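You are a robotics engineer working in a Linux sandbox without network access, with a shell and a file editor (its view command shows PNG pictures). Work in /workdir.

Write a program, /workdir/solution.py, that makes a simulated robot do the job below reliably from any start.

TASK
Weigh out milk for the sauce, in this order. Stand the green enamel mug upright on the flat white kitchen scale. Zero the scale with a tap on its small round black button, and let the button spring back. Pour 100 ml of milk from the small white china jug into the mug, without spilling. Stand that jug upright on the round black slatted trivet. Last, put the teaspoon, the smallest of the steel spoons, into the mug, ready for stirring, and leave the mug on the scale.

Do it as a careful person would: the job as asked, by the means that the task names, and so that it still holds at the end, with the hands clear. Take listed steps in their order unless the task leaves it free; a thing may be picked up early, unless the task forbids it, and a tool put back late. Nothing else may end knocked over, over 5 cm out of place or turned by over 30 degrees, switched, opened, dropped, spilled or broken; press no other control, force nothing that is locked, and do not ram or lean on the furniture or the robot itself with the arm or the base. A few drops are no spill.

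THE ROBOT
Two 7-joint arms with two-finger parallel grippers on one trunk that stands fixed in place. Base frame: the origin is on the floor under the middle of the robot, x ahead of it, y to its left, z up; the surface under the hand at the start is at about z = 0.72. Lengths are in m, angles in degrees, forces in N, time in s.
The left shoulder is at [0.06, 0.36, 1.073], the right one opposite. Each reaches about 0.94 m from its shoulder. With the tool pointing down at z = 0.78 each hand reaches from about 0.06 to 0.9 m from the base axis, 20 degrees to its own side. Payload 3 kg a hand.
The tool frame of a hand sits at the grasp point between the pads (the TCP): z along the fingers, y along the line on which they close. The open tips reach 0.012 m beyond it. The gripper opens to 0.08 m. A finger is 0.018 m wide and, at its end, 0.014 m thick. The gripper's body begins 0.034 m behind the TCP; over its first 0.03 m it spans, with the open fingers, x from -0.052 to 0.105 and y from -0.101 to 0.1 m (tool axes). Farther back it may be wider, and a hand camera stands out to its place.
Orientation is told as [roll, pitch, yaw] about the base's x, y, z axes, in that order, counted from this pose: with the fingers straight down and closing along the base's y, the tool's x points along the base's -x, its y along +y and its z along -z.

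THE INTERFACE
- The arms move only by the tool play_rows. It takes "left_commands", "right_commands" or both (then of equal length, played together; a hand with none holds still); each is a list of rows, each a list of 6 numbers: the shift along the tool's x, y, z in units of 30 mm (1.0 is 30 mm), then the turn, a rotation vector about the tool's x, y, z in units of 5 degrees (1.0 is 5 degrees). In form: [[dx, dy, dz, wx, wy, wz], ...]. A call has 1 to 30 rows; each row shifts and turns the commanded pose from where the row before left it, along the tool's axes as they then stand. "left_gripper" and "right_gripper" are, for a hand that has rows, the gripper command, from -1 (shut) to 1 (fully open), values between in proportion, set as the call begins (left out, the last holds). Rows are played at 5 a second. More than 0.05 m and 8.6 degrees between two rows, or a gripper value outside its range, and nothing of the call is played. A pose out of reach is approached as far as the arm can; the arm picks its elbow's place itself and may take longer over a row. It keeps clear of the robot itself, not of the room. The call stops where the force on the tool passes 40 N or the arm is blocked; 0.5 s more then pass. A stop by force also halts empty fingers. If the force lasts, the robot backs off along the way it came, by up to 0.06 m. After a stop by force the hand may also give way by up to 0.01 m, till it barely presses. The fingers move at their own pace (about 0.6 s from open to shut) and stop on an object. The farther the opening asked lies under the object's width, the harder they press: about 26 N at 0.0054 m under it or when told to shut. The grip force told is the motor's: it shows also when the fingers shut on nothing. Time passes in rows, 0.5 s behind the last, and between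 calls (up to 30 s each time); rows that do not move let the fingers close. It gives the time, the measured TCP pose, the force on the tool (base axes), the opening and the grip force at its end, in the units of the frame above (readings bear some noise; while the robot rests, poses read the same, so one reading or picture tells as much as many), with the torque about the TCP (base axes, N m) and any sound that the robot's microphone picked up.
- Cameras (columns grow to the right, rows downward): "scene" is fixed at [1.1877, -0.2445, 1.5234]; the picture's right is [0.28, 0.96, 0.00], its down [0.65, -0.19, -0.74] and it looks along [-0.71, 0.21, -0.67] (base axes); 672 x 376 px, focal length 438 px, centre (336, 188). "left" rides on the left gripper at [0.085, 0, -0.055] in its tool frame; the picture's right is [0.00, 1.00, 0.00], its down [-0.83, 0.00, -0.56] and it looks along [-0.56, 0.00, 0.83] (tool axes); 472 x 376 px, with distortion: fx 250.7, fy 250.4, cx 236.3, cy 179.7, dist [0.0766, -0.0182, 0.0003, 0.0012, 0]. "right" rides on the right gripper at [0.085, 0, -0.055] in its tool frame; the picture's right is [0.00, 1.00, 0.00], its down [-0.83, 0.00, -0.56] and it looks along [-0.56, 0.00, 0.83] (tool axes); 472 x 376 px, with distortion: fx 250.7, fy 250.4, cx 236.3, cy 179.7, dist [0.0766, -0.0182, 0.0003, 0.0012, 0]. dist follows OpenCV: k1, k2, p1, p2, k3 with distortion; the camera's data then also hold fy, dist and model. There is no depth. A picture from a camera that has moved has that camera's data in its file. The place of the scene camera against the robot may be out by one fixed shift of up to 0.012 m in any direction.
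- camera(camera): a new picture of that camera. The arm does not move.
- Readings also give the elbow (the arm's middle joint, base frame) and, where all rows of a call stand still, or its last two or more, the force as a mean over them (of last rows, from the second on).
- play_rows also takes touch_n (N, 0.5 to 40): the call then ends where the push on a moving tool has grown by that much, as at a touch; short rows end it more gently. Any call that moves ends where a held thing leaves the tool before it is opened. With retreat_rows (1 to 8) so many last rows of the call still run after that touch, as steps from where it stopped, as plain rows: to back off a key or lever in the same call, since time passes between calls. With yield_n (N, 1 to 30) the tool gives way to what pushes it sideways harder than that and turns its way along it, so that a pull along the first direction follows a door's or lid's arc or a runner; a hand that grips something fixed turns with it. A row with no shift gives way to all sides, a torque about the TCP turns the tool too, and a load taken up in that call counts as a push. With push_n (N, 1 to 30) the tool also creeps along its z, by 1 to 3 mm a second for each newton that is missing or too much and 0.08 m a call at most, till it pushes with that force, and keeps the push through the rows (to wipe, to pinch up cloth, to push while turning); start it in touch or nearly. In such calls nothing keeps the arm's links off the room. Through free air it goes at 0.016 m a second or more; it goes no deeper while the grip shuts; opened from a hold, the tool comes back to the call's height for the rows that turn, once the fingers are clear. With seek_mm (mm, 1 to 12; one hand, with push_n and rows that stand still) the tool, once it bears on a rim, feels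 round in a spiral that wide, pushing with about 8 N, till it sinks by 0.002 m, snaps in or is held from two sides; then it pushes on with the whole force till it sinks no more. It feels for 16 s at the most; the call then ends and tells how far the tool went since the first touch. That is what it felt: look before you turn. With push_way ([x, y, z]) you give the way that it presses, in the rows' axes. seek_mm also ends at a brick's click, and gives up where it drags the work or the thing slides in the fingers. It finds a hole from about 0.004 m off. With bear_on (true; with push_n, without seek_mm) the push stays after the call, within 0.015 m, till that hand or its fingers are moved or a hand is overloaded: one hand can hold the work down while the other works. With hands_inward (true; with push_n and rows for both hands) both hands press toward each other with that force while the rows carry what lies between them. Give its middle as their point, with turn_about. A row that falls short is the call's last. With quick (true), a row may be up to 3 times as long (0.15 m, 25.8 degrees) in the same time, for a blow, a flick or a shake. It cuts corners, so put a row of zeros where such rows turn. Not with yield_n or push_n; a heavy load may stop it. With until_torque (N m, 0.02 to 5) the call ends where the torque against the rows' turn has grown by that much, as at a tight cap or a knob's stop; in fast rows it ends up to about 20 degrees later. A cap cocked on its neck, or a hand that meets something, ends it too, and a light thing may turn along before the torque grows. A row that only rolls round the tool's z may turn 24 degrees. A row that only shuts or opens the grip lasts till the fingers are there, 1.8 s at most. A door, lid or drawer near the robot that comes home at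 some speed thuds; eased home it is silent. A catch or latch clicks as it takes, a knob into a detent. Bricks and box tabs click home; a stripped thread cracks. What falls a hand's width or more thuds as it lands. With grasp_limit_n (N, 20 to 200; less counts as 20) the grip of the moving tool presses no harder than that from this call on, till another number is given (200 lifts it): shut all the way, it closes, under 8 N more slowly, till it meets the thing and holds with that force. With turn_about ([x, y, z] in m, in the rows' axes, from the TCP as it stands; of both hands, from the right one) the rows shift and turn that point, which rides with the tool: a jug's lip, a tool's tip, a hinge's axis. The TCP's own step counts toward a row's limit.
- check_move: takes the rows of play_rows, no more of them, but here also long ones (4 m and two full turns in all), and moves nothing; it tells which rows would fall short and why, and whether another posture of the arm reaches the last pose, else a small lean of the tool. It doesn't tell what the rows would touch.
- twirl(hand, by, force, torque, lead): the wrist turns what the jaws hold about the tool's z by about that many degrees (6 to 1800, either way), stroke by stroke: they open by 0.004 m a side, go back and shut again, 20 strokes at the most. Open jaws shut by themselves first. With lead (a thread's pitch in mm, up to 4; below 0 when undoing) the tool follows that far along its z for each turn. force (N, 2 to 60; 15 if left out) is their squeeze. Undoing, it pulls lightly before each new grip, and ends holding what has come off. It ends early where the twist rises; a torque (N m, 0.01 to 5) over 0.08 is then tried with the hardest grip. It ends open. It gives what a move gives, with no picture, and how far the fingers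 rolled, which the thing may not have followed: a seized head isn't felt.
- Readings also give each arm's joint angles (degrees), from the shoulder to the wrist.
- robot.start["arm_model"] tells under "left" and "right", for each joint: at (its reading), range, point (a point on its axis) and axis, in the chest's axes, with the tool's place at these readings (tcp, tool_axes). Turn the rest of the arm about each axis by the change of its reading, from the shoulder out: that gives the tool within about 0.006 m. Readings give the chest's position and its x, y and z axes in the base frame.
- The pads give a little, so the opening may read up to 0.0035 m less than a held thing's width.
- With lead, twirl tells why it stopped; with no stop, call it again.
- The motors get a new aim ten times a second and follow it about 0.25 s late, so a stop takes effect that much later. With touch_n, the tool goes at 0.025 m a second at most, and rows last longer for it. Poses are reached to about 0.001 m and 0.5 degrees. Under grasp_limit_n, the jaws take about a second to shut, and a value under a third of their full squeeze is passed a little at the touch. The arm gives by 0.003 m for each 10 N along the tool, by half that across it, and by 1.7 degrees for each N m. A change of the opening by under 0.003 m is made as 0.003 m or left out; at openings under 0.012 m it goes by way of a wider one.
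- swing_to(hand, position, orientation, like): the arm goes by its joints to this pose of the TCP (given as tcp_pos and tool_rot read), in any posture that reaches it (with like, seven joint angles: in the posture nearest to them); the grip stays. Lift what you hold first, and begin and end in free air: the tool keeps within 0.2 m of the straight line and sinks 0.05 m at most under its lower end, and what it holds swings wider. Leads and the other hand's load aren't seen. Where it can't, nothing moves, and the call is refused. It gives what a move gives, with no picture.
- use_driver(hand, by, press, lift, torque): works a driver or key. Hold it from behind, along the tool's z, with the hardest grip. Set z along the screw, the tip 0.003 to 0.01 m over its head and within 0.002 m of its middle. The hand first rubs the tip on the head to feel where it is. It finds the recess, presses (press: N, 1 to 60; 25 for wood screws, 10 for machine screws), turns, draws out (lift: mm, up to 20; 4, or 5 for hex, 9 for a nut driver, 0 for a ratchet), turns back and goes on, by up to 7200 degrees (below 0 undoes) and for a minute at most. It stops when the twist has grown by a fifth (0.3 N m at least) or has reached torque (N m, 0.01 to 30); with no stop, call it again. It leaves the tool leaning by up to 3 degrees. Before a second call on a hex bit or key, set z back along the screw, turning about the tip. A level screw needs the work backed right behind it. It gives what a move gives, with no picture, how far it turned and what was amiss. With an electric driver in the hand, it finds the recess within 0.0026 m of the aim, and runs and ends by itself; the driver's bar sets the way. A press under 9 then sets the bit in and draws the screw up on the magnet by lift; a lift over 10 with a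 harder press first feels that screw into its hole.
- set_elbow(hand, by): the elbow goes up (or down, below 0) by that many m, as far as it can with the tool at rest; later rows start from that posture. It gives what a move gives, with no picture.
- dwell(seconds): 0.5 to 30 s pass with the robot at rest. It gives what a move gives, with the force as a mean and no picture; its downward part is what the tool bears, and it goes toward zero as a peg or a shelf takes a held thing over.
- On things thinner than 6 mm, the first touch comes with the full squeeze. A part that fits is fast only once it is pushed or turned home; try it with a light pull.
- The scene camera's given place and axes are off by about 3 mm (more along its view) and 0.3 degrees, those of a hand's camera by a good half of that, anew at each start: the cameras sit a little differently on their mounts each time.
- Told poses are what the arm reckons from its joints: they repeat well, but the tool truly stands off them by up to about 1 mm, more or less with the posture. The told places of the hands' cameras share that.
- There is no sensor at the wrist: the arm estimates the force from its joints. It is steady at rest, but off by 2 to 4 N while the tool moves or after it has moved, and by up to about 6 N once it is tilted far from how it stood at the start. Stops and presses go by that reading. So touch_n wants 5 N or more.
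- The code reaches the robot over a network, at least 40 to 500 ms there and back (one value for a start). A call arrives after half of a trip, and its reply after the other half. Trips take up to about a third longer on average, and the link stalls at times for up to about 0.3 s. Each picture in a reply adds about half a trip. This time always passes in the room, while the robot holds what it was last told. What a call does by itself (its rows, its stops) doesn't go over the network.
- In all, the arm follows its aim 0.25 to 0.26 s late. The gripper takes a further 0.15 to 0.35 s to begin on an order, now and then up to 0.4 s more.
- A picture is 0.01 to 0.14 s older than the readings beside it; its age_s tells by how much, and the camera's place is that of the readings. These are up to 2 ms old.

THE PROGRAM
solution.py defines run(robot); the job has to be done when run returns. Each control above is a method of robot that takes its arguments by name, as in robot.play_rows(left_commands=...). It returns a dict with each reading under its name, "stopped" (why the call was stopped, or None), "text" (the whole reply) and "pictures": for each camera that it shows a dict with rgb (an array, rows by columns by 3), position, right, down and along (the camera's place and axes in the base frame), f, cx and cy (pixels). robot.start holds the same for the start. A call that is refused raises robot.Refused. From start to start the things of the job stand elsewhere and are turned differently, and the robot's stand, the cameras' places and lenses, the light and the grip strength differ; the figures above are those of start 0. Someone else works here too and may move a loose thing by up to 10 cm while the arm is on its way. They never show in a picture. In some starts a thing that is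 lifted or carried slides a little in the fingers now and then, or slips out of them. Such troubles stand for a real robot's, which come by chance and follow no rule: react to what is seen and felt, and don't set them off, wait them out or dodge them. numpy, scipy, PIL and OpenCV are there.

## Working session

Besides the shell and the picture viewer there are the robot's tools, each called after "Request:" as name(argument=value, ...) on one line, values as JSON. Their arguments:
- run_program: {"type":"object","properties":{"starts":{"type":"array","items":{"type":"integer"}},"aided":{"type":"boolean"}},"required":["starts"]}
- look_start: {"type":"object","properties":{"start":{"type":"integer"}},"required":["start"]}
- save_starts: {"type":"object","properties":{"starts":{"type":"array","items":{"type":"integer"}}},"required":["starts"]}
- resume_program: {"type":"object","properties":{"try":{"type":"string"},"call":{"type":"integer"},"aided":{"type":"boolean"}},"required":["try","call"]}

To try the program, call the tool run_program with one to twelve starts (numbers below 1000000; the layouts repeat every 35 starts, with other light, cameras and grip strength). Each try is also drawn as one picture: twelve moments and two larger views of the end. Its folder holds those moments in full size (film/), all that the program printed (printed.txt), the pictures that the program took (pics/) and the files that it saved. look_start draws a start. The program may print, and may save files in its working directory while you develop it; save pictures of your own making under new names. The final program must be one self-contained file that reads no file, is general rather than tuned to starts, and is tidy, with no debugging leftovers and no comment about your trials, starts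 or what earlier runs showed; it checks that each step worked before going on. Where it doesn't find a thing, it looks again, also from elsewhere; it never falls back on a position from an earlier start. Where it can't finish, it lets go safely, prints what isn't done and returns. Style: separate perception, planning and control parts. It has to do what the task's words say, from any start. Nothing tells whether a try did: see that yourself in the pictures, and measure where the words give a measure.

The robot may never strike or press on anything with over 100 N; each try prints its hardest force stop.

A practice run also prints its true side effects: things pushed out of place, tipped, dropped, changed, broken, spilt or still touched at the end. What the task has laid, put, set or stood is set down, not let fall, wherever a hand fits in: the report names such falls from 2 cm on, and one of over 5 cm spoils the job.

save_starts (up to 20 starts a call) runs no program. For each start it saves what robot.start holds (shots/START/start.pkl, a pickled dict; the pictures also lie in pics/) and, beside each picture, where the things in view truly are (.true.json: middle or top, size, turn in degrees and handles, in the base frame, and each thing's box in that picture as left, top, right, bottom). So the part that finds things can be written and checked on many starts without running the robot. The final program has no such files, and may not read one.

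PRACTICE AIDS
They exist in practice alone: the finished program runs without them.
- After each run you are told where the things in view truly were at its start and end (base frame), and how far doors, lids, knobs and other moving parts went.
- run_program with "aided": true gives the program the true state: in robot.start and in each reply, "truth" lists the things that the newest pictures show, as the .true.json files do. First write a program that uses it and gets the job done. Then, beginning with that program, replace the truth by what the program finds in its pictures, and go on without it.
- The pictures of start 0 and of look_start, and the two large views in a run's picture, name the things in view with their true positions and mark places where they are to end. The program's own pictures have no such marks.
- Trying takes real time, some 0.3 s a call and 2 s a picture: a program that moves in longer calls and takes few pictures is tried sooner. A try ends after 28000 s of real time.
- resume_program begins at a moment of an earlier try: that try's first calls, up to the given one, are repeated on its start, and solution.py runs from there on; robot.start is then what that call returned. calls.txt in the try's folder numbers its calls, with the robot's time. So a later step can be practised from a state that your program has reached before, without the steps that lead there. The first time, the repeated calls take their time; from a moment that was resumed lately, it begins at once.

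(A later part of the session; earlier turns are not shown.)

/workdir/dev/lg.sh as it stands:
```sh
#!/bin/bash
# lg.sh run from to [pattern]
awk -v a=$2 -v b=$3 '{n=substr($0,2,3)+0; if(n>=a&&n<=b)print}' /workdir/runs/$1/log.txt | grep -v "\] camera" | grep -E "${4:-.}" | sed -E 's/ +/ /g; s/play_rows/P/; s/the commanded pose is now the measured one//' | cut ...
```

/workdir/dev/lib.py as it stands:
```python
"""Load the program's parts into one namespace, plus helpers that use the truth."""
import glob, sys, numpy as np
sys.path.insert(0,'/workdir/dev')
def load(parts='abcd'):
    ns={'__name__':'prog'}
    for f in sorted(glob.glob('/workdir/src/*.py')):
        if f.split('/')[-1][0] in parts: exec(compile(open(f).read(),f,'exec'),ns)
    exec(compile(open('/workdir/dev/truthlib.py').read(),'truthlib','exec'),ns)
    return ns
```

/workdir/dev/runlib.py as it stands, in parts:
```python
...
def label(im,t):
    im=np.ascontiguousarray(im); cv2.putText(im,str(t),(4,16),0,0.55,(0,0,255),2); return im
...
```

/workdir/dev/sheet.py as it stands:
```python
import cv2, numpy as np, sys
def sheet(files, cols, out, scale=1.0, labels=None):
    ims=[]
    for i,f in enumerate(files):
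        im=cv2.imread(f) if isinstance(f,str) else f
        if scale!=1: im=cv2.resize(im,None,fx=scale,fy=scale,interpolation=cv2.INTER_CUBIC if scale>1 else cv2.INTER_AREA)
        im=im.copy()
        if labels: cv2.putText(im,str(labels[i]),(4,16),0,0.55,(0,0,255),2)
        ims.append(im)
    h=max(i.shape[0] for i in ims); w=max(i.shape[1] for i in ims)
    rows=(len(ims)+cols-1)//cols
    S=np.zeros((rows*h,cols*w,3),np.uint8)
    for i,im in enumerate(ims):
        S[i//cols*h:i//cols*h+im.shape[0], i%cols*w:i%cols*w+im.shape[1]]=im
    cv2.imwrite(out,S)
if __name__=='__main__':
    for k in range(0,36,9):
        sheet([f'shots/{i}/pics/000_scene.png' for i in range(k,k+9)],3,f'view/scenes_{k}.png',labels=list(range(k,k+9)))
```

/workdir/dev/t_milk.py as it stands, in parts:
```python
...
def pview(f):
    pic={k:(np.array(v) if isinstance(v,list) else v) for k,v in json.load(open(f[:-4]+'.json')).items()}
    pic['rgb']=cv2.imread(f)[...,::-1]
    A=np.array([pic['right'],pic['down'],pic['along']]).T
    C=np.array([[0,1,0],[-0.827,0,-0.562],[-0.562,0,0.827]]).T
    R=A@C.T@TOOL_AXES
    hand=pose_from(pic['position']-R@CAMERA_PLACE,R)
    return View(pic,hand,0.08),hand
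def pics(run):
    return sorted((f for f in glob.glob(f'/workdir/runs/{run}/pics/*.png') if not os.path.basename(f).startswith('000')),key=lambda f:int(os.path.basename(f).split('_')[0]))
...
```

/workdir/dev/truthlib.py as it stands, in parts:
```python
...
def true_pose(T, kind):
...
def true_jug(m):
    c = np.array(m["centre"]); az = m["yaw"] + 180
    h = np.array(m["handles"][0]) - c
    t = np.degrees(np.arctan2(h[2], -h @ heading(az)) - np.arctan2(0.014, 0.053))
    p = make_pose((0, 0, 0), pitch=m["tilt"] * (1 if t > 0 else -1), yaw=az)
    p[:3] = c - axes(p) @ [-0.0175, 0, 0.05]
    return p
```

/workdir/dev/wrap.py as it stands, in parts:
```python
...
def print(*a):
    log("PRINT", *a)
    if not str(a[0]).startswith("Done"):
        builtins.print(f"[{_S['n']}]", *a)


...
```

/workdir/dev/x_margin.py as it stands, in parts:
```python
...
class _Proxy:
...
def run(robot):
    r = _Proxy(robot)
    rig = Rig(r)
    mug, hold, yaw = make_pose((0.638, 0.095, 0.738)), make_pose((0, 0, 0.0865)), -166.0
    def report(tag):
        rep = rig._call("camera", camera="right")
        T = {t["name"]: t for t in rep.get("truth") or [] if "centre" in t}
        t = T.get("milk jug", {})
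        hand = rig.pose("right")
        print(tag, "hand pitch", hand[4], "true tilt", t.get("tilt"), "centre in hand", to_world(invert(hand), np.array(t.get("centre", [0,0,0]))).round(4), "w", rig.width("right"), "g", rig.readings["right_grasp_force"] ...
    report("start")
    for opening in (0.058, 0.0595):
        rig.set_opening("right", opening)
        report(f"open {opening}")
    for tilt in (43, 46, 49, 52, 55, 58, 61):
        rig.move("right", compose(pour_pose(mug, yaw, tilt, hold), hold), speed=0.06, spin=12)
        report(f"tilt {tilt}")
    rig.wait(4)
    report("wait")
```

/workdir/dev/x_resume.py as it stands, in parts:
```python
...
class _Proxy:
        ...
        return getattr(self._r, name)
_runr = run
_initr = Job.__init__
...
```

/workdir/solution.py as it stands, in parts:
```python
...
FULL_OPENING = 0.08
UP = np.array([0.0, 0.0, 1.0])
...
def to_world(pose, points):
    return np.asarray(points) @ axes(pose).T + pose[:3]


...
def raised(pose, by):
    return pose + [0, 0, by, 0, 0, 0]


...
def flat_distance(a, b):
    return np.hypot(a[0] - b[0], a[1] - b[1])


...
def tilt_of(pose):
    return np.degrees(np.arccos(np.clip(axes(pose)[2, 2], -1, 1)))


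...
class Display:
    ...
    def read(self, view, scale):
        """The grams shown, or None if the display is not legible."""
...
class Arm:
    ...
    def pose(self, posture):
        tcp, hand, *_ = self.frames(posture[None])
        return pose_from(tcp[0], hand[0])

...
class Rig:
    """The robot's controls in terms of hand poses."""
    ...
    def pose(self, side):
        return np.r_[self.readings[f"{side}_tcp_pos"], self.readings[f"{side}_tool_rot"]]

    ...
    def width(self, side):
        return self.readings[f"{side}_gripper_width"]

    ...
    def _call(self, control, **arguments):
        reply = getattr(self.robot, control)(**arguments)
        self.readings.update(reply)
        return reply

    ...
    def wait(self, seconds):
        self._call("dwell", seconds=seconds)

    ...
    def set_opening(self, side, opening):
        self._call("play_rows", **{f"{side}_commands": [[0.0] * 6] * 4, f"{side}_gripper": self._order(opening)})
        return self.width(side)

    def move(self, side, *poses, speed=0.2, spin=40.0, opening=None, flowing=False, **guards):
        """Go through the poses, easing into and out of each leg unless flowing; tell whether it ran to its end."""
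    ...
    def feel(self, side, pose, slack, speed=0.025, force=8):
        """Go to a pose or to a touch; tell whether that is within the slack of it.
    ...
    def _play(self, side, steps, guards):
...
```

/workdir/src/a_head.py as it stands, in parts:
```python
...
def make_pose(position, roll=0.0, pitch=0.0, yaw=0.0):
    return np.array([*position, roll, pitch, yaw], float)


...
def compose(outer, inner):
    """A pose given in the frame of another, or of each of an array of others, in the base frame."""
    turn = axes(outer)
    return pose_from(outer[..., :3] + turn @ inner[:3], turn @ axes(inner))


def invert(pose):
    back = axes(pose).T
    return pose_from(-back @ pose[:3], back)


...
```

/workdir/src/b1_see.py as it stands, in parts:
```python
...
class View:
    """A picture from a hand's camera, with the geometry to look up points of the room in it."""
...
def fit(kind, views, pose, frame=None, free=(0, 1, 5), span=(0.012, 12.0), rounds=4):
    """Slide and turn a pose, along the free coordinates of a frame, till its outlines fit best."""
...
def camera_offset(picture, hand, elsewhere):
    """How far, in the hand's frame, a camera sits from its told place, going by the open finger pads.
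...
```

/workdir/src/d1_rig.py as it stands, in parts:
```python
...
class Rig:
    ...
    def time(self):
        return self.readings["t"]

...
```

```bash
cd /workdir; sed -n 125,160p runs/031_start1002/calls.txt | cut -c1-200; cat dev/t_milk.py; ls runs/031_start1002/pics | grep png | tr '\n' ' ' | cut -c1-2500
```

```text
125 226.7 s camera
126 228.1 s play_rows
127 228.2 s camera
128 230.0 s play_rows
129 232.8 s play_rows
130 234.7 s play_rows
131 237.6 s play_rows
132 237.7 s camera
133 240.0 s play_rows
134 243.3 s swing_to
135 246.2 s swing_to
136 247.4 s play_rows
137 247.4 s camera
138 254.7 s play_rows
139 258.1 s swing_to
140 259.9 s play_rows
141 260.0 s camera
142 262.2 s play_rows
143 262.3 s camera
144 265.4 s play_rows
145 267.4 s play_rows
146 267.4 s camera
147 269.8 s play_rows
148 269.8 s camera
149 271.9 s play_rows
150 272.0 s camera
151 273.6 s play_rows
152 273.6 s camera
153 275.9 s play_rows
154 276.0 s camera
155 276.5 s camera
156 278.5 s play_rows
157 281.6 s play_rows
158 283.4 s play_rows
159 286.4 s play_rows
160 286.4 s camera
"""Readings of the display in the saved pictures of final-build tries (scale pose from the layout's truth)."""
from runlib import *
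import json, os
D=Display()
def scale_of(start):
    for f in glob.glob(f'/workdir/shots/{start%35}/**/*.true.json',recursive=True):
        T=json.load(open(f)); T=T if isinstance(T,list) else T.get('things',T)
        for t in T:
            if t['name']=='kitchen scale pan':
                p=t.get('top') or t.get('centre'); return make_pose((p[0]-0.018,p[1],TABLE))
def pview(f):
    pic={k:(np.array(v) if isinstance(v,list) else v) for k,v in json.load(open(f[:-4]+'.json')).items()}
    pic['rgb']=cv2.imread(f)[...,::-1]
    A=np.array([pic['right'],pic['down'],pic['along']]).T
    C=np.array([[0,1,0],[-0.827,0,-0.562],[-0.562,0,0.827]]).T
    R=A@C.T@TOOL_AXES
    hand=pose_from(pic['position']-R@CAMERA_PLACE,R)
    return View(pic,hand,0.08),hand
def pics(run):
    return sorted((f for f in glob.glob(f'/workdir/runs/{run}/pics/*.png') if not os.path.basename(f).startswith('000')),key=lambda f:int(os.path.basename(f).split('_')[0]))
if __name__=='__main__':
    ims=[]
    for d in sorted(sum([glob.glob(f'/workdir/runs/{p}*') for p in sys.argv[1:]],[])):
        run=os.path.basename(d); sc=scale_of(int(run.split('start')[1])); seq=[]
        for f in pics(run):
            pos=np.array(json.load(open(f[:-4]+'.json'))['position'])
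            if np.linalg.norm(pos-to_world(sc,SCALE_DISPLAY))>0.36: continue
            v,_=pview(f); g=D.read(v,sc)
            if g is not None: seq.append((int(os.path.basename(f).split('_')[0]),g,v))
        vals=[g for _,g,_ in seq]
        print(run,[g for i,g in enumerate(vals) if not i or g!=vals[i-1]])
        before=[s for s in seq if 90<s[1]<115][-1:]
        for n,g,v in before+seq[-1:]: ims.append(label(cv2.copyMakeBorder(warp(v,sc),20,0,0,4,0),f'{run[9:]} #{n}'))
    sheet(ims,6,'/workdir/view/a.png')
000_left.png 000_right.png 000_scene.png 002_left.png 004_right.png 005_left.png 006_right.png 009_left.png 013_right.png 018_right.png 020_right.png 024_right.png 026_right.png 029_right.png 032_right.png 034_right.png 035_right.png 042_right.png 048_left.png 054_left.png 059_left.png 065_right.png 075_left.png 080_left.png 086_right.png 089_right.png 092_right.png 094_right.png 098_right.png 102_left.png 104_right.png 105_left.png 107_right.png 108_left.png 110_right.png 111_left.png 113_right.png 114_left.png 117_right.png 118_left.png 120_right.png 121_left.png 123_right.png 124_left.png 126_right.png 127_left.png 129_right.png 130_left.png 132_right.png 133_left.png 136_right.png 137_left.png 139_right.png 141_right.png 146_right.png 148_right.png 150_right.png 156_right.png 161_left.png 166_left.png 168_left.png 171_left.png 174_left.png 176_left.png 178_left.png 180_left.png 181_left.png 187_left.png 191_left.png 197_right.png 199_right.png 202_right.png 204_right.png 207_right.png 210_left.png 212_right.png 213_left.png 215_right.png 216_left.png 218_right.png 219_left.png 221_right.png 222_left.png 225_right.png 226_left.png 228_right.png 229_left.png 231_right.png 232_left.png 234_right.png 235_left.png 237_right.png 238_left.png 240_right.png 241_left.png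 243_right.png 244_left.png 246_right.png 247_left.png 249_right.png 252_right.png 256_right.png 258_right.png 260_right.png 262_right.png 268_right.png 273_left.png 278_left.png 280_left.png 283_left.png 285_left.png 287_left.png 289_left.png 292_left.png 293_left.png 298_left.png 302_left.png 308_right.png 310_right.png 313_right.png 315_right.png 317_right.png 321_left.png 323_right.png 324_left.png 326_right.png 327_left.png 329_right.png 330_left.png 332_right.png 333_left.png 335_right.png 336_left.png 338_right.png 339_left.png 341_right.png 342_left.png 344_right.png 345_left.png 347_right.png 348_left.png 350_right.png 351_left.png 353_right.png 354_left.png 357_right.png 358_left.png 360_right.png 361_left.png 363_right.png 364_left.png 366_right.png 367_left.png 369_right.png 370_left.png 372_right.png 373_left.png 375_right.png 376_left.png 378_right.png 379_left.png 381_right.png 382_left.png 384_right.png 386_left.png 388_right.png 390_right.png 396_right.png 398_right.png 399_right.png 404_right.png 410_left.png 415_left.png 417_left.png 430_left.png 434_left.png 439_right.png 441_right.png 449_right.png 457_left.png 462_right.png 
```

```bash
cd /workdir; sed -n 1,12p runs/031_start1002/calls.txt | cut -c1-200; sed -n 88,127p runs/031_start1002/calls.txt | cut -c1-200 | paste -sd'|'; cat runs/031_start1002/printed.txt; cd dev; cat > t_swing.py <<'E'
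from t_milk import *
run='031_start1002'
ims=[]
for k in (132,136,139,141,243,246,249,252):
    f=f'/workdir/runs/{run}/pics/{k:03d}_right.png'
    v,hand=pview(f); ims.append(label(cv2.imread(f),f'{k} pitch {hand[4]:.0f} z {hand[2]:.3f}'))
sheet(ims,4,'/workdir/view/a.png')
E
OMP_NUM_THREADS=1 python t_swing.py
```

```text
1 1.7 s swing_to
2 1.7 s camera
3 4.2 s swing_to
4 4.3 s camera
5 4.4 s camera
6 4.5 s camera
7 7.5 s play_rows
8 7.5 s camera
9 10.3 s play_rows
10 13.1 s play_rows
11 13.1 s camera
12 16.1 s play_rows
88 191.9 s camera|89 193.3 s play_rows|90 193.3 s camera|91 193.6 s camera|92 195.1 s play_rows|93 195.1 s camera|94 195.7 s camera|95 197.3 s play_rows|96 197.3 s camera|97 197.6 s camera|98 199.1 s play_rows|99 199.2 s camera|100 199.5 s camera|101 200.9 s play_rows|102 201.0 s camera|103 201.3 s camera|104 202.7 s play_rows|105 202.8 s camera|106 203.1 s camera|107 204.5 s play_rows|108 204.6 s camera|109 204.8 s camera|110 206.2 s play_rows|111 206.3 s camera|112 206.6 s camera|113 207.9 s play_rows|114 208.0 s camera|115 208.4 s camera|116 210.8 s play_rows|117 210.9 s camera|118 213.5 s play_rows|119 213.5 s camera|120 216.4 s play_rows|121 218.8 s swing_to|122 224.4 s play_rows|123 224.5 s camera|124 226.6 s play_rows|125 226.7 s camera|126 228.1 s play_rows|127 228.2 s camera
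Done: stand the mug on the scale
Done: zero the scale
Trying again: the mug is not under the jug.
Trying again: the mug is not under the jug.
Done: pour 100 ml of milk
Done: stand the jug on the trivet
Trying again: the spoon slipped out.
Done: put the teaspoon into the mug
Done: see that all is in place
```

View /workdir/view/a.png

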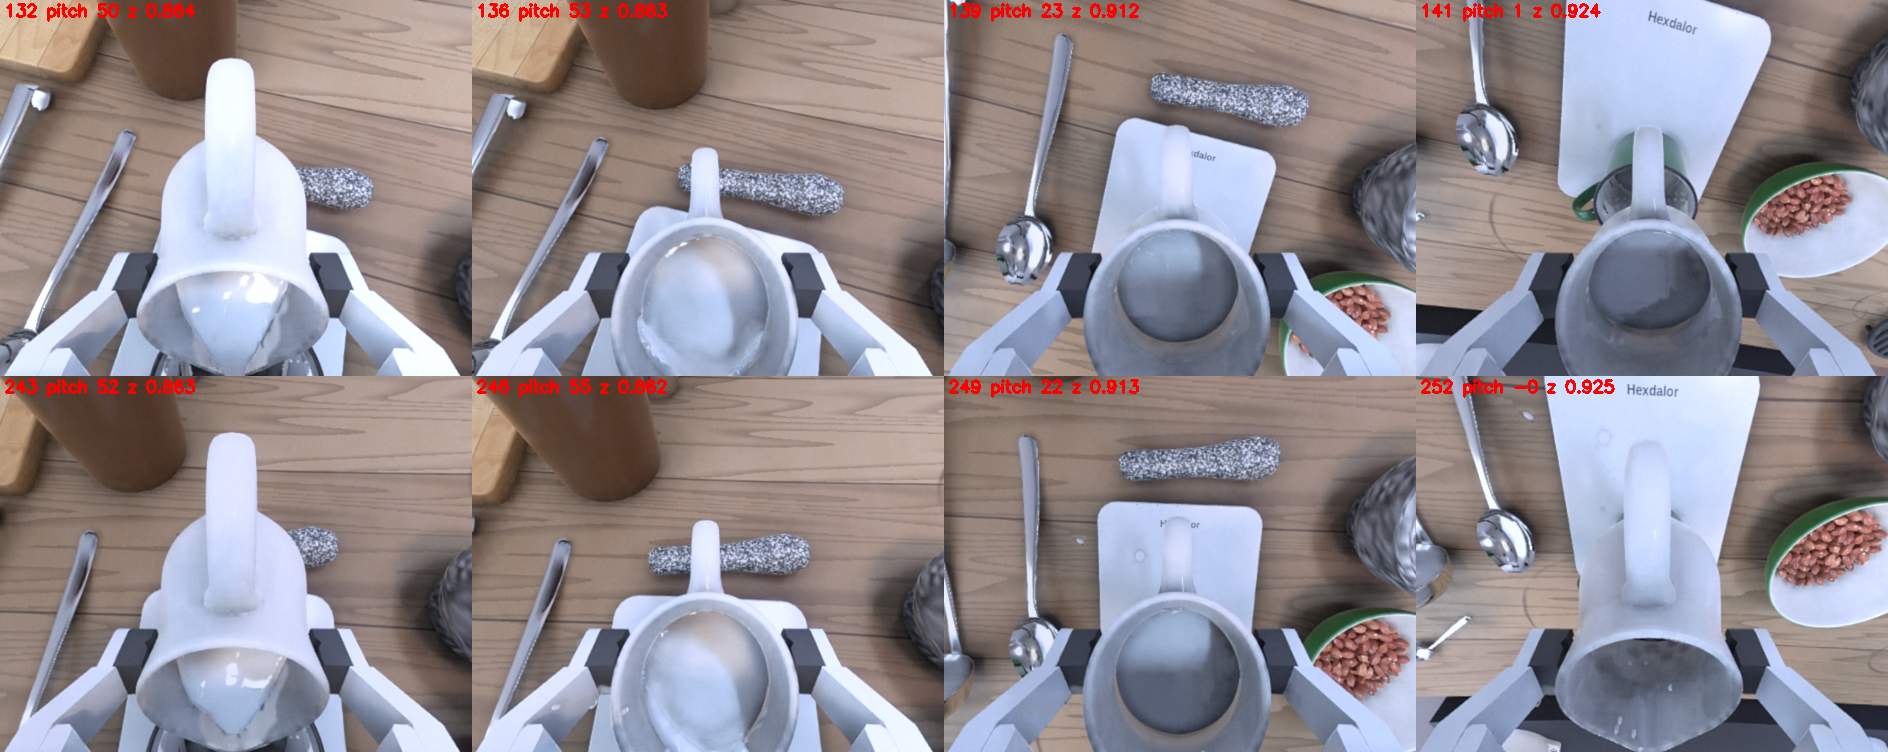

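```bash
cd /workdir/dev; cat runlib.py; cat > t_swing2.py <<'E'
from t_milk import *
import time
run='031_start1002'; side='right'
def load(f):
    pic={a:(np.array(v) if isinstance(v,list) else v) for a,v in json.load(open(f[:-4]+'.json')).items()}; pic['rgb']=cv2.imread(f)[...,::-1]; return pic
fs={int(os.path.basename(f).split('_')[0]):f for f in pics(run) if side in f}
first=f'/workdir/runs/{run}/pics/000_{side}.png'; v0,h0=pview(first)
off=camera_offset(load(first),h0,load(fs[min(fs)]))
hold=make_pose((0,0,0.0865))
for k in (129,132,136,139,141,146,148,150,243,246,249,252,256):
    _,hand=pview(fs[k]); v=View(load(fs[k]),hand,0.061,off)
    out=[]
    for swing in (0,-16,16,-32,32,-48,48,-64):
        t0=time.process_time()
        p=compose(compose(hand,make_pose((0,0,0),pitch=swing)),invert(hold))
        s=fit('jug',[v],p,hand,(0,2,4),(0.009,12.0),5)
        h=compose(invert(s.pose),hand)
        out.append(f'{swing}:{s.score:.2f}@{h[4]:.0f},{h[0]*1000:.0f},{h[2]*1000:.0f}')
    print(k,round(hand[4]),' | '.join(out),round(time.process_time()-t0,2))
E
OMP_NUM_THREADS=1 python t_swing2.py
```

```text
import pickle, sys, cv2, glob
from lib import load
_main=__name__=='__main__'; ns=load('abcd'); globals().update(ns)
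from sheet import sheet
np.set_printoptions(precision=4,suppress=True,linewidth=220)
def metas(run):
    M=pickle.load(open(f'/workdir/runs/{run}/meta.pkl','rb'))
    files=[f for f in sorted(glob.glob(f'/workdir/runs/{run}/pics/*.png'),key=lambda f:int(f.split('/')[-1].split('_')[0])) if not f.split('/')[-1].startswith('000')]
    files=files[len(files)-len(M):]
    for m,f in zip(M,files):
        assert m['side'] in f,(m['n'],f); m['file']=f
    return {m['n']:m for m in M}
def rview(run,m):
    rgb=cv2.imread(m['file'])[...,::-1]
    return View(dict(m['pic'],rgb=rgb),m['pose'],m['width'],offset_of(run,m['side']))
import functools
@functools.cache
def offset_of(run,side):
    m=next(m for m in metas(run).values() if m['side']==side and m['width']>0.0795)
    first=glob.glob(f'/workdir/runs/{run}/pics/000_{side}.png')[0]
    return camera_offset(dict(m['pic'],rgb=cv2.imread(m['file'])[...,::-1]),m['pose'],dict(rgb=cv2.imread(first)[...,::-1]))
def label(im,t):
    im=np.ascontiguousarray(im); cv2.putText(im,str(t),(4,16),0,0.55,(0,0,255),2); return im
def warp(view,scale,res=0.0003):
    u,v=np.meshgrid(np.arange(-0.036,0.036,res),np.arange(-0.016,0.016,res))
    return view.sample(view.rgb,to_world(scale,SCALE_DISPLAY+np.dstack([-v,-u,0*u])))[...,::-1].astype(np.uint8)
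if _main:
    ims=[]
    for a in sys.argv[2:]:
        run,nums=a.split(':'); M=metas(run)
        for n in nums.split(','):
            kinds=n.lstrip('0123456789'); n=int(n[:len(n)-len(kinds)]); m=M[n]; v=rview(run,m); th=[]
            if 'h' in kinds and m['load']: th.append((m['load'][1],compose(m['pose'],invert(m['load'][3]))))
            for c,k in zip('mjsct',('mug','jug','spoon','scale','trivet')):
                if c in kinds: th.append((k,m['things'][k]))
            ims.append(label(drawn(v,th,1) if kinds else v.rgb[...,::-1].astype(np.uint8),f'{run[-7:]} {n}'))
    sheet(ims,int(sys.argv[1]),'/workdir/view/a.png')

import re
def states_from_log(run):
    out={}; cur={}
    for l in open(f'/workdir/runs/{run}/log.txt'):
        m=re.match(r'\[ *(\d+) +[\d.]+\] (play_rows|swing_to) (left|right) .*-> (\[[^\]]*\]).* q (\[[^\]]*\])',l)
        if m: cur[m[3]]=(np.array(eval(m[4])),np.radians(eval(m[5])))
        m=re.match(r'\[ *(\d+) ',l)
        if m: out[int(m[1])]=dict(cur)
    return out
_st=pickle.load(open('/workdir/shots/0/start.pkl','rb'))
ARMS={s:Arm(_st['arm_model'][s],np.array(_st['chest position']),np.array(_st['chest axes'])) for s in SIDES}
def masked(run,m,S):
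    v=rview(run,m); o=other_side(m['side']); S=S[m['n']]
    v.hide({m['load'][1]:compose(S[m['load'][0]][0],invert(m['load'][3]))} if m['load'] else {},
           zip(ARMS[o].spheres(S[o][1][None])[0],ARM_RADII) if o in S else ())
    return v

def scene_at(run,n):
    """Planner and Scene as they stood at call n (carver from the survey's pictures)."""
    M=metas(run); ks=list(M); first=next(k for k in ks if len(M[k]['things'])==5)
    sc=Scene(); sc.missing=[]
    sc.carver=Carver(first_views(run)+[rview(run,M[k]) for k in ks if 4<k<first],M[first]['things'])
    L=open(f'/workdir/runs/{run}/log.txt').read(); S=states_from_log(run)
    weighs={int(a) for a in re.findall(r'\[ *(\d+) +[\d.]+\] +SEE scale',L)}&{int(a) for a in re.findall(r'\[ *(\d+) +[\d.]+\] +READ',L)}
    for k in sorted(weighs):
        if k<n: sc.carver.add(masked(run,M[k],S),M[k]['things'])
    sc.things.update(M[min(k for k in ks if k>=n)]['things'] if n<=ks[-1] else M[ks[-1]]['things'])
    return Planner(_st),sc,M
def show_relief(r,paths=(),name='/workdir/view/a.png'):
    im=cv2.applyColorMap(np.clip((r.heights-TABLE)*2200,0,255).astype(np.uint8),cv2.COLORMAP_VIRIDIS); im[~r.clear&(r.heights<=TABLE)]=90
    im=cv2.resize(im,None,fx=3,fy=3,interpolation=cv2.INTER_NEAREST)
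    for p in paths:
        for q in p:
            i,j=Relief.cells(q); cv2.circle(im,(int(j*3),int(i*3)),3,(0,0,255),-1)
    im=np.ascontiguousarray(im[::-1,::-1])
    return im

import json
def first_views(run):
    out=[]
    for side in SIDES:
        j=json.load(open(f'/workdir/runs/{run}/pics/000_{side}.json')); rgb=cv2.imread(f'/workdir/runs/{run}/pics/000_{side}.png')[...,::-1]
        m=next(m for m in metas(run).values() if m['side']==side); pic=dict(m['pic'],rgb=rgb,**{k:np.array(j[k]) for k in ('position','right','down','along')})
        A=lambda p:np.array([p[k] for k in ('right','down','along')],float).T
        R=A(pic)@np.linalg.inv(A(m['pic'])); hand=pose_from(pic['position']+R@(m['pose'][:3]-m['pic']['position']),R@axes(m['pose']))
        out.append(View(pic,hand,0.08,offset_of(run,side)))
    return out
def survey_views(run,n=12):
    M=metas(run); return first_views(run)+[rview(run,M[k]) for k in M if 4<k<=n]
129 47 0:0.66@2,1,85 | -16:0.59@8,7,89 | 16:0.66@-1,-1,84 | -32:0.57@12,11,88 | 32:0.53@-12,-10,79 | -48:0.25@31,16,87 | 48:0.18@-46,-13,84 | -64:0.16@72,13,89 0.08
132 50 0:0.67@1,0,87 | -16:0.56@8,7,89 | 16:0.67@2,1,85 | -32:0.51@14,12,87 | 32:0.48@-13,-10,79 | -48:0.08@38,12,93 | 48:0.18@-43,-13,86 | -64:0.17@71,13,91 0.08
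136 53 0:0.14@-6,-10,77 | -16:0.16@7,-10,81 | 16:0.13@-28,-7,76 | -32:0.24@23,0,90 | 32:0.11@-28,-8,77 | -48:0.34@57,-6,86 | 48:0.02@-53,5,84 | -64:0.33@57,-7,85 0.08
139 23 0:0.31@9,12,81 | -16:0.32@10,12,80 | 16:0.32@-9,-4,80 | -32:0.16@30,7,82 | 32:0.27@-17,-6,83 | -48:0.13@55,4,83 | 48:0.29@-39,-9,80 | -64:0.14@57,5,81 0.09
141 1 0:0.16@-10,7,96 | -16:0.40@34,-11,95 | 16:0.18@-28,12,92 | -32:0.45@39,-5,93 | 32:0.22@-42,2,99 | -48:0.41@50,-6,95 | 48:0.25@-47,-2,102 | -64:0.35@61,-5,96 0.09
146 34 0:0.83@10,-4,89 | -16:0.63@14,0,88 | 16:0.73@4,-9,88 | -32:0.64@19,4,87 | 32:0.15@-33,-8,81 | -48:0.47@29,12,81 | 48:0.12@-37,-6,99 | -64:0.31@49,12,78 0.08
148 11 0:0.79@10,-4,89 | -16:0.65@18,4,87 | 16:0.68@3,-10,88 | -32:0.63@19,5,86 | 32:0.17@-37,-11,81 | -48:0.44@29,12,82 | 48:0.14@-31,-7,100 | -64:0.27@50,12,78 0.08
150 10 0:0.81@10,-4,89 | -16:0.79@10,-3,89 | 16:0.70@3,-10,88 | -32:0.65@19,5,86 | 32:0.18@-37,-10,81 | -48:0.47@29,12,82 | 48:0.13@-33,-6,100 | -64:0.30@48,12,78 0.08
243 52 0:0.62@-0,-1,88 | -16:0.48@7,6,88 | 16:0.62@-0,-1,88 | -32:0.57@16,14,85 | 32:0.17@-34,-4,87 | -48:0.29@29,14,86 | 48:0.17@-37,-3,84 | -64:0.21@73,13,81 0.08
246 55 0:0.10@-12,3,78 | -16:0.06@8,-7,85 | 16:0.18@-26,6,80 | -32:0.33@46,-5,93 | 32:0.11@-38,-4,75 | -48:0.37@55,-6,86 | 48:0.15@-32,-1,79 | -64:0.30@78,11,76 0.08
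249 22 0:0.32@-10,9,86 | -16:0.21@22,4,83 | 16:0.37@-20,7,92 | -32:0.21@22,4,82 | 32:0.40@-25,-4,83 | -48:0.12@51,1,86 | 48:0.44@-35,-8,86 | -64:0.13@53,2,85 0.09
252 0 0:0.33@2,1,89 | -16:0.34@3,-3,90 | 16:0.25@-6,2,93 | -32:0.20@17,4,90 | 32:0.28@-20,-0,100 | -48:0.10@38,4,93 | 48:0.35@-33,-2,104 | -64:0.12@70,6,93 0.08
256 0 0:0.81@3,-2,90 | -16:0.82@3,-2,90 | 16:0.82@2,-2,90 | -32:0.66@12,7,89 | 32:0.37@-17,-9,94 | -48:0.34@31,13,84 | 48:0.10@-36,-5,96 | -64:0.13@53,14,83 0.08
```

```bash
cd /workdir; python - <<'E'
s=open('dev/x_margin.py').read()
i=s.index('    for opening in')
s=s[:i]+'''    rig.move("right", raised(rig.aims["right"], 0.22), speed=0.1)
    report("raised")
    for amp in (0.025, 0.05, 0.075, 0.10, 0.125, 0.148):
        top = rig.aims["right"]
        t0 = rig.time()
        rig._play("right", [raised(top, -amp), top, top, top], {"quick": True})
        report(f"amp {amp} dt {rig.time() - t0:.2f} M {rig.readings['right_moment']}")
'''
open('dev/x_margin2.py','w').write(s)
E
cat src/*.py dev/x_margin2.py > solution.py; python -c "import ast;ast.parse(open('solution.py').read())"
```

```text
(no output)
```

Request:
resume_program(try="032_start1002", call=128, aided=true)

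```text
start 1002: the program ran to its end; ended at 260 s after 17 calls; force stops 0; side effects: spilled 5 ml or g; milk jug is still touched; something was spilt; picture: runs/034_start1002/film.png
truly, at the start (base frame, m): enamel mug middle [0.304, 0.15, 0.76], turned 22.0 degrees; kitchen scale pan top [0.643, 0.095, 0.738], turned -90.0 degrees; kitchen scale tare button middle [0.539, 0.04, 0.739], slid to -0.0 (shut 0.0, open 0.002); milk jug middle [0.323, -0.026, 0.77], turned 129.0 degrees; trivet top [0.366, -0.469, 0.738], turned 174.0 degrees; teaspoon middle [0.385, 0.398, 0.727], turned 130.0 degrees; ladle middle [0.66, 0.35, 0.764], turned 180.0 degrees; mortar middle [0.725, -0.125, 0.765], turned 180.0 degrees; serving spoon middle [0.66, 0.25, 0.731], turned 180.0 degrees; groundnut bowl middle [0.575, -0.1, 0.754], turned 180.0 degrees; salt dish middle [0.685, -0.27, 0.743], turned 180.0 degrees; kitchen scale middle [0.625, 0.095, 0.729], turned -90.0 degrees; pestle middle [0.775, 0.08, 0.739], turned -85.0 degrees
truly, at the end (base frame, m): enamel mug middle [0.63, 0.108, 0.778], turned 119.0 degrees; kitchen scale pan top [0.643, 0.095, 0.738], turned -90.0 degrees; kitchen scale tare button middle [0.539, 0.04, 0.739], slid to -0.0 (shut 0.0, open 0.002); milk jug middle [0.695, 0.108, 1.049], turned 14.0 degrees; trivet top [0.366, -0.469, 0.738], turned 174.0 degrees; teaspoon middle [0.385, 0.398, 0.727], turned 130.0 degrees; ladle middle [0.66, 0.35, 0.764], turned 180.0 degrees; serving spoon middle [0.66, 0.25, 0.731], turned 180.0 degrees; kitchen scale middle [0.625, 0.095, 0.729], turned -90.0 degrees; pestle middle [0.775, 0.08, 0.739], turned -85.0 degrees; utensil crock middle [0.9, 0.22, 0.8], turned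 180.0 degrees; mortar middle [0.725, -0.125, 0.765], turned 180.0 degrees; groundnut bowl middle [0.575, -0.1, 0.754], turned 180.0 degrees
truly, parts that move: kitchen scale tare button slides from 0 (shut) to 2 (open) mm: -0 at the start, -0 to -0 on the way, -0 at the end; dial turns from 0 (shut) to 355 (open) degrees: 0 at the start, 0 to 0 on the way, 0 at the end
start hand pitch 39.7 true tilt 40 centre in hand [-0.0175  0.     -0.0359] w 0.0608 g 19.7
raised hand pitch 39.9 true tilt 40 centre in hand [-0.0179 -0.0005 -0.0363] w 0.0608 g 20.4
amp 0.025 dt 1.40 M [-0.07, 0.27, 0.21] hand pitch 39.9 true tilt 40 centre in hand [-0.0173 -0.     -0.0359] w 0.0608 g 19.5
amp 0.05 dt 1.50 M [-0.1, 0.33, 0.22] hand pitch 40.3 true tilt 12 centre in hand [ 0.0245  0.0005 -0.0353] w 0.0611 g 20.3
amp 0.075 dt 1.50 M [-0.02, 0.39, 0.25] hand pitch 39.9 true tilt 12 centre in hand [ 0.0246  0.0001 -0.0347] w 0.0611 g 19.7
amp 0.1 dt 1.40 M [0.01, 0.39, 0.26] hand pitch 39.9 true tilt 12 centre in hand [ 0.0245  0.0001 -0.0356] w 0.0611 g 19.9
amp 0.125 dt 1.60 M [-0.02, 0.26, 0.18] hand pitch 39.9 true tilt 12 centre in hand [ 0.0244  0.0007 -0.036 ] w 0.0611 g 20.0
amp 0.148 dt 1.60 M [-0.05, 0.53, 0.19] hand pitch 39.9 true tilt 11 centre in hand [ 0.0232  0.0004 -0.0356] w 0.0611 g 20.0
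```

```bash
cd /workdir; W=220 dev/lg.sh 032_start1002 86 101 | cut -c1-220; sed -n 60,140p dev/truthlib.py; sed -n 86,101p runs/032_start1002/calls.txt | paste -sd'|'; for d in runs/030_* runs/029_*; do echo $d $(grep -m1 -o 'w 0.06[0-9]* g [0-9.]*' $d/log.txt); done
```

```text
[ 86 188.6] swing_to right 0 {} -> [0.36, -0.4496, 1.13, 20.1, 14.2, 0.1] w 0.0801 g 0.1 F [0.5, 0.1, -0.2] q [-7, -32, -15, 138, 7, 92, -17] 
[ 87 190.8] swing_to left 0 {} -> [0.5158, 0.0954, 1.0, 0.3, -17.6, -0.9] w 0.0801 g 0.0 F [1.3, -1.4, -1.1] q [6, -4, 25, 139, -15, 30, 42] 
[ 87 190.8] PLAN left 0.9 of 12 [ 5. -4. 26. 139. -14. 30. 42.]
[ 88 192.4] P left 5 {'left_gripper': 1.0} -> [0.5154, 0.0948, 0.9001, -0.3, -17.7, -0.8] w 0.0801 g 0.1 F [0.7, -1.3, -1.1] q [7, 10, 21, 140, -38, 18, 61] 
[ 89 192.4] SEE scale 0.66 [ 0.6295 0.095 0.72 0. -0. -0.0116] err [4.5 0. 0. ] [ 0. 0. -0.] tilt 0
[ 89 192.4] SEE mug 0.72 [ 0.6357 0.095 0.738 0. 0. 114. ] err [-2.1 1. 0. ] [ 0. 0. -5.] tilt 0
[ 89 192.4] READ 0
[ 90 197.7] P left 7 {} -> [0.5148, 0.0949, 0.9996, -0.3, -18.1, -1.2] w 0.0801 g 0.1 F [0.6, -1.8, 0.2] q [6, -4, 25, 140, -14, 29, 42] 
[ 91 199.9] swing_to left 0 {} -> [0.3595, 0.4505, 1.1298, -20.0, 13.9, 0.2] w 0.0801 g 0.0 F [-0.2, 0.1, 0.7] q [-8, -32, -14, 139, 7, 92, -17] 
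[ 92 203.2] swing_to right 0 {} -> [0.3393, -0.0366, 1.0002, 0.1, 0.0, -42.2] w 0.0801 g 0.0 F [0.3, -0.3, 0.8] q [36, -16, 14, 147, 5, 49, 88] 
[ 92 203.2] PLAN right 4.1 of 22 [0. 0. 0.086 0. 0. 0. ] [ 36. -16. 13. 147. 5. 49. 88.]
[ 93 204.7] P right 5 {'right_gripper': 1.0} -> [0.339, -0.0363, 0.9066, 0.1, 0.0, -42.7] w 0.0801 g 0.0 F [1.6, -1.4, 0.6] q [34, -4, 15, 151, 2, 32, 91] 
[ 94 204.7] SEE jug 0.92 [ 0.3398 -0.0371 0.72 0. -0. -41.9713] err [-0.2 0.6 0. ] [0. 0. 0.] tilt 0
[ 95 206.8] P right 6 {'right_gripper': 1.0} -> [0.3396, -0.0366, 0.8414, 0.0, 0.0, -42.2] w 0.0801 g 0.1 F [0.9, 0.6, -0.7] q [34, 8, 14, 151, -5, 22, 95] 
[ 96 206.8] SEE jug 0.89 [ 0.3398 -0.037 0.72 0. -0. -41.9766] err [-0.2 0.7 0. ] [0. 0. 0.] tilt 0
[ 97 209.8] P right 10 {'touch_n': 8} -> [0.3399, -0.0368, 0.8062, 0.0, 0.0, -42.3] w 0.0801 g 0.1 F [-0.3, -0.1, 0.0] q [36, 14, 11, 150, -10, 16, 98] 
[ 98 211.5] P right 4 {'right_gripper': -1.0} -> [0.3396, -0.0371, 0.8061, 0.1, 0.1, -42.2] w 0.0608 g 20.0 F [-0.7, -1.1, -0.2] q [36, 14, 11, 150, -10, 16, 98] 
[ 99 211.5] HOLD jug 0.92 [-0.0017 -0. 0.0862 -0. -0.1237 0. ] err [ 0.7 -0.2 -0.1] [ 0.1 0.2 -0.2] tilt 0
[100 213.8] P right 7 {} -> [0.3398, -0.0372, 0.841, 0.0, 0.0, -42.2] w 0.0608 g 20.3 F [1.6, -1.3, -4.0] q [34, 8, 14, 151, -5, 21, 95] 
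[101 213.8] HOLD jug 0.98 [-0.0017 -0. 0.0862 -0. -0.1237 0. ] err [ 0.9 -0.5 -0.2] [ 0. 0.1 -0.2] tilt 0
    hand = np.r_[state[side + "_tcp_pos"], state[side + "_tool_rot"]]
    return View(pic, hand, state[side + "_gripper_width"], camera_offset(pic, hand, pic))


def load_view(f):
    import pickle
    d = pickle.load(open(f, "rb"))
    return view_of(d["pic"], d["state"], "left" if "left" in f.split("/")[-1] else "right"), d


def drawn(view, things, zoom=2):
    im = cv2.resize(view.rgb[:, :, ::-1].astype(np.uint8), None, fx=zoom, fy=zoom, interpolation=cv2.INTER_CUBIC)
    for c in cv2.findContours((view.tones[..., 3] < 0.5).astype(np.uint8), cv2.RETR_LIST, cv2.CHAIN_APPROX_NONE)[0]:
        cv2.polylines(im, [c * zoom], True, (0, 255, 255))
    for kind, pose in things:
        if pose is None:
            continue
        for pieces, *_ in OUTLINES[kind]:
            P, N = view.outline(to_world(pose, pieces), 2 * view.pixel_size(pose))
            for p in view.project(P):
                cv2.circle(im, tuple(int(round(x * 16)) for x in (p + 0.5) * zoom - 0.5), 10, (0, 0, 255), -1, shift=4)
    return im


def true_jug(m):
    c = np.array(m["centre"]); az = m["yaw"] + 180
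    h = np.array(m["handles"][0]) - c
    t = np.degrees(np.arctan2(h[2], -h @ heading(az)) - np.arctan2(0.014, 0.053))
    p = make_pose((0, 0, 0), pitch=m["tilt"] * (1 if t > 0 else -1), yaw=az)
    p[:3] = c - axes(p) @ [-0.0175, 0, 0.05]
    return p
86 188.6 s swing_to|87 190.8 s swing_to|88 192.4 s play_rows|89 192.5 s camera|90 197.7 s play_rows|91 199.9 s swing_to|92 203.2 s swing_to|93 204.7 s play_rows|94 204.8 s camera|95 206.8 s play_rows|96 206.8 s camera|97 209.8 s play_rows|98 211.5 s play_rows|99 211.6 s camera|100 213.8 s play_rows|101 213.9 s camera
runs/030_start167 w 0.0612 g 28.7
runs/030_start171 w 0.061 g 28.1
runs/030_start172 w 0.061 g 30.5
runs/030_start173 w 0.0609 g 28.2
runs/030_start174 w 0.061 g 36.2
runs/030_start175 w 0.061 g 27.0
runs/030_start176 w 0.061 g 33.2
runs/030_start177 w 0.061 g 31.0
runs/030_start178 w 0.0609 g 39.8
runs/030_start179 w 0.0611 g 39.9
runs/030_start180 w 0.0608 g 37.1
runs/030_start181 w 0.0611 g 37.8
runs/029_start120 w 0.061 g 26.9
runs/029_start160 w 0.0608 g 29.8
runs/029_start161 w 0.061 g 28.3
runs/029_start162 w 0.0608 g 35.0
runs/029_start163 w 0.061 g 21.2
runs/029_start164 w 0.0611 g 23.9
runs/029_start165 w 0.061 g 20.4
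runs/029_start166 w 0.061 g 43.1
runs/029_start167 w 0.0612 g 29.3
runs/029_start168 w 0.0613 g 28.0
runs/029_start169 w 0.061 g 34.7
runs/029_start170 w 0.061 g 43.8
```

```bash
cd /workdir; python - <<'E'
src=open('dev/x_resume.py').read()
head=src[:src.index('_runr = run')]
body='''
VARIANTS = [(0.0865, 0, 0, None), (0.082, 0, 0, None), (0.078, 0, 0, None), (0.073, 0, 0, None), (0.090, 0, 0, None),
            (0.0865, -20, 0, None), (0.0865, 20, 0, None), (0.0865, 0, -0.005, None), (0.0865, 0, 0, 100)]
def run(robot):
    rig = Rig(_Proxy(robot))
    def truth():
        rep = rig._call("camera", camera="right")
        return {t["name"]: t for t in rep.get("truth") or [] if "centre" in t}
    home = true_pose(truth(), "jug")
    for z, pitch, x, limit in VARIANTS:
        jug = true_pose(truth(), "jug")
        hold = make_pose((x, 0, z), pitch=pitch)
        grasp = compose(jug, hold)
        rig.move("right", raised(grasp, 0.04), opening=FULL_OPENING)
        rig.move("right", grasp, speed=0.04)
        if limit:
            rig._call("play_rows", right_commands=[[0.0] * 6] * 10, right_gripper=-1, grasp_limit_n=limit)
        else:
            rig.set_opening("right", 0)
        up = raised(home, 0.2)
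        rig.move("right", compose(up, hold), speed=0.08)
        tilted = compose(compose(up, make_pose((0, 0, z))), compose(make_pose((0, 0, 0), pitch=40), make_pose((0, 0, -z))))
        rig.move("right", compose(tilted, hold), speed=0.06, spin=15)
        rig.wait(1.0)
        out = []
        def state():
            j = true_jug(truth()["milk jug"])
            return compose(invert(j), rig.pose("right"))
        h = state()
        out.append(f"w {rig.width('right')} g {rig.readings['right_grasp_force']} hold x{h[0]*1000:.0f} z{h[2]*1000:.0f} p{h[4]:.0f} |")
        for amp in (0.025, 0.032, 0.04, 0.05, 0.06, 0.075, 0.09, 0.11, 0.13, 0.148):
            top = rig.aims["right"]
            rig._play("right", [raised(top, -amp), top, top, top], {"quick": True})
            rig.aims["right"] = top
            h = state()
            out.append(f"{amp*1000:.0f}:{h[4] - pitch:.0f}")
            if abs(h[4] - pitch) > 8:
                break
        print((z, pitch, x, limit), *out, f"end z{h[2]*1000:.0f}")
        rig.move("right", compose(up, h), speed=0.06, spin=15)
        h = state()
        rig.move("right", compose(raised(home, 0.012), h), speed=0.08, spin=15)
        rig.feel("right", compose(raised(home, -0.006), h), 0.015, speed=0.008, force=6)
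        rig.set_opening("right", FULL_OPENING)
        rig.move("right", compose(rig.aims["right"], make_pose(0.04 * UP)), speed=0.08)
        rig.move("right", compose(home, make_pose((0, 0, 0.135))), speed=0.08)
'''
open('dev/x_margin3.py','w').write(head+body)
E
cat src/*.py dev/truthlib.py dev/x_margin3.py > solution.py; python -c "import ast;ast.parse(open('solution.py').read())"
```

```text
(no output)
```

Request:
resume_program(try="032_start1002", call=96, aided=true)

```text
start 1002: the program ran to its end; ended at 665 s after 207 calls; force stops 3, the hardest at 58 N; side effects: milk jug tipped; spilled 181 ml or g; managu bowl was pushed out of place; groundnut bowl was pushed out of place; milk jug was dropped, not set down; something was spilt; picture: runs/035_start1002/film.png
truly, at the start (base frame, m): enamel mug middle [0.304, 0.15, 0.76], turned 22.0 degrees; kitchen scale pan top [0.643, 0.095, 0.738], turned -90.0 degrees; kitchen scale tare button middle [0.539, 0.04, 0.739], slid to -0.0 (shut 0.0, open 0.002); milk jug middle [0.323, -0.026, 0.77], turned 129.0 degrees; trivet top [0.366, -0.469, 0.738], turned 174.0 degrees; teaspoon middle [0.385, 0.398, 0.727], turned 130.0 degrees; ladle middle [0.66, 0.35, 0.764], turned 180.0 degrees; mortar middle [0.725, -0.125, 0.765], turned 180.0 degrees; serving spoon middle [0.66, 0.25, 0.731], turned 180.0 degrees; groundnut bowl middle [0.575, -0.1, 0.754], turned 180.0 degrees; salt dish middle [0.685, -0.27, 0.743], turned 180.0 degrees; kitchen scale middle [0.625, 0.095, 0.729], turned -90.0 degrees; pestle middle [0.775, 0.08, 0.739], turned -85.0 degrees
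truly, at the end (base frame, m): enamel mug middle [0.63, 0.108, 0.778], turned 120.0 degrees; kitchen scale tare button middle [0.54, 0.04, 0.739], slid to -0.0 (shut 0.0, open 0.002); milk jug middle [0.335, 0.027, 0.752], turned 141.0 degrees; trivet top [0.366, -0.469, 0.738], turned 174.0 degrees; teaspoon middle [0.385, 0.398, 0.727], turned 130.0 degrees; groundnut bowl middle [0.599, -0.038, 0.754], turned 120.0 degrees; kitchen scale middle [0.625, 0.095, 0.729], turned -90.0 degrees; mortar middle [0.725, -0.125, 0.765], turned 180.0 degrees; serving spoon middle [0.66, 0.25, 0.731], turned 180.0 degrees; salt dish middle [0.687, -0.264, 0.743], turned 179.0 degrees; trivet middle [0.366, -0.469, 0.729], turned 174.0 degrees
truly, parts that move: kitchen scale tare button slides from 0 (shut) to 2 (open) mm: -0 at the start, -0 to -0 on the way, -0 at the end; dial turns from 0 (shut) to 355 (open) degrees: 0 at the start, 0 to 0 on the way, 0 at the end
(0.0865, 0, 0, None) w 0.0611 g 19.8 hold x1 z87 p-0 | 25:52 end z91
(0.082, 0, 0, None) w 0.0598 g 20.0 hold x11 z83 p40 | 25:40 end z83
(0.078, 0, 0, None) w 0.0629 g 18.5 hold x7 z78 p32 | 25:44 end z83
(0.073, 0, 0, None) w 0.0 g 14.5 hold x221 z-4 p75 | 25:75 end z-5
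(0.09, 0, 0, None) w 0.0 g 15.5 hold x240 z-6 p44 | 25:44 end z-6
(0.0865, -20, 0, None) w 0.0 g 15.5 hold x235 z-7 p63 | 25:83 end z-6
(0.0865, 20, 0, None) w 0.0 g 12.3 hold x231 z-22 p24 | 25:4 32:4 40:4 50:4 60:4 75:4 90:4 110:4 130:4 148:4 end z-22
(0.0865, 0, -0.005, None) w 0.0 g 15.7 hold x234 z-18 p44 | 25:44 end z-18
(0.0865, 0, 0, 100) w 0.0 g 14.4 hold x231 z-21 p44 | 25:44 end z-21
```

```bash
cd /workdir; python - <<'E'
src=open('dev/x_resume.py').read()
head=src[:src.index('_runr = run')]
body='''
def run(robot):
    rig = Rig(_Proxy(robot))
    def truth():
        rep = rig._call("camera", camera="right")
        return {t["name"]: t for t in rep.get("truth") or [] if "centre" in t}
    home = true_pose(truth(), "jug")
    for z, pitch, x, yaw, limit in VARIANTS:
        T = truth()
        jug = true_pose(T, "jug")
        if T["milk jug"].get("tilt", 0) > 2 or flat_distance(jug, home) > 0.03:
            return print("jug not standing")
        hold = make_pose((x, 0, z), pitch=pitch, yaw=yaw)
        grasp = compose(jug, hold)
        rig.move("right", raised(grasp, 0.04), opening=FULL_OPENING)
        rig.move("right", grasp, speed=0.04)
        if limit:
            rig._call("play_rows", right_commands=[[0.0] * 6] * 10, right_gripper=-1, grasp_limit_n=limit)
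        else:
            rig.set_opening("right", 0)
        up = raised(home, 0.2)
        rig.move("right", compose(up, hold), speed=0.08)
        tilted = compose(compose(up, make_pose((0, 0, z))), compose(make_pose((0, 0, 0), pitch=40), make_pose((0, 0, -z))))
        rig.move("right", compose(tilted, hold), speed=0.06, spin=15)
        rig.wait(1.0)
        out = []
        def state():
            t = truth()["milk jug"]
            hand = rig.pose("right")
            c = np.array(t["centre"])
            cands = [compose(compose(hand, make_pose((0, 0, 0), pitch=-s)), invert(hold)) for s in np.arange(-10, 70, 0.5)]
            errs = [np.linalg.norm(to_world(j, [-0.0175, 0, 0.05]) - c) / 0.001 + abs(tilt_of(j) - t.get("tilt", 0)) for j in cands]
            j = cands[int(np.argmin(errs))].copy()
            j[:3] += c - to_world(j, [-0.0175, 0, 0.05])
            return compose(invert(j), hand), np.arange(-10, 70, 0.5)[int(np.argmin(errs))]
        h, s = state()
        out.append(f"w {rig.width('right')} g {rig.readings['right_grasp_force']} hold x{h[0]*1000:.0f} z{h[2]*1000:.1f} s{s:.0f} |")
        for amp in (0.015, 0.025, 0.037, 0.05, 0.065, 0.08, 0.1, 0.12, 0.148):
            if abs(s) > 8:
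                break
            top = rig.aims["right"]
            rig._play("right", [raised(top, -amp), top, top, top], {"quick": True})
            rig.aims["right"] = top
            h, s = state()
            out.append(f"{amp*1000:.0f}:{s:.0f}")
        print((z, pitch, x, yaw, limit), *out, f"end z{h[2]*1000:.0f}")
        rig.move("right", compose(up, h), speed=0.06, spin=15)
        h, s = state()
        rig.move("right", compose(raised(home, 0.012), h), speed=0.08, spin=15)
        rig.feel("right", compose(raised(home, -0.006), h), 0.015, speed=0.008, force=6)
        rig.set_opening("right", FULL_OPENING)
        rig.move("right", compose(rig.aims["right"], make_pose(0.04 * UP)), speed=0.08)
        rig.move("right", compose(home, make_pose((0, 0, 0.135))), speed=0.08)
'''
open('dev/x_margin3.py','w').write(head+body)
E
cat > dev/xm.sh <<'E'
#!/bin/bash
cd /workdir; (cat src/*.py dev/truthlib.py dev/x_margin3.py; echo "VARIANTS = $1") > solution.py; python -c "import ast;ast.parse(open('solution.py').read())"
E
chmod +x dev/xm.sh; dev/xm.sh "[(0.0885,0,0,0,None),(0.0905,0,0,0,None),(0.085,0,0,0,None),(0.0865,0,0,35,None),(0.0865,-20,0,0,None),(0.0865,20,0,0,None),(0.0865,0,0,0,100)]"; grep -o 'P left.* g [0-9][0-9]\.[0-9]' runs/032_start1002/log.txt | head -3 | cut -c1-200
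```

```text
(no output)
```

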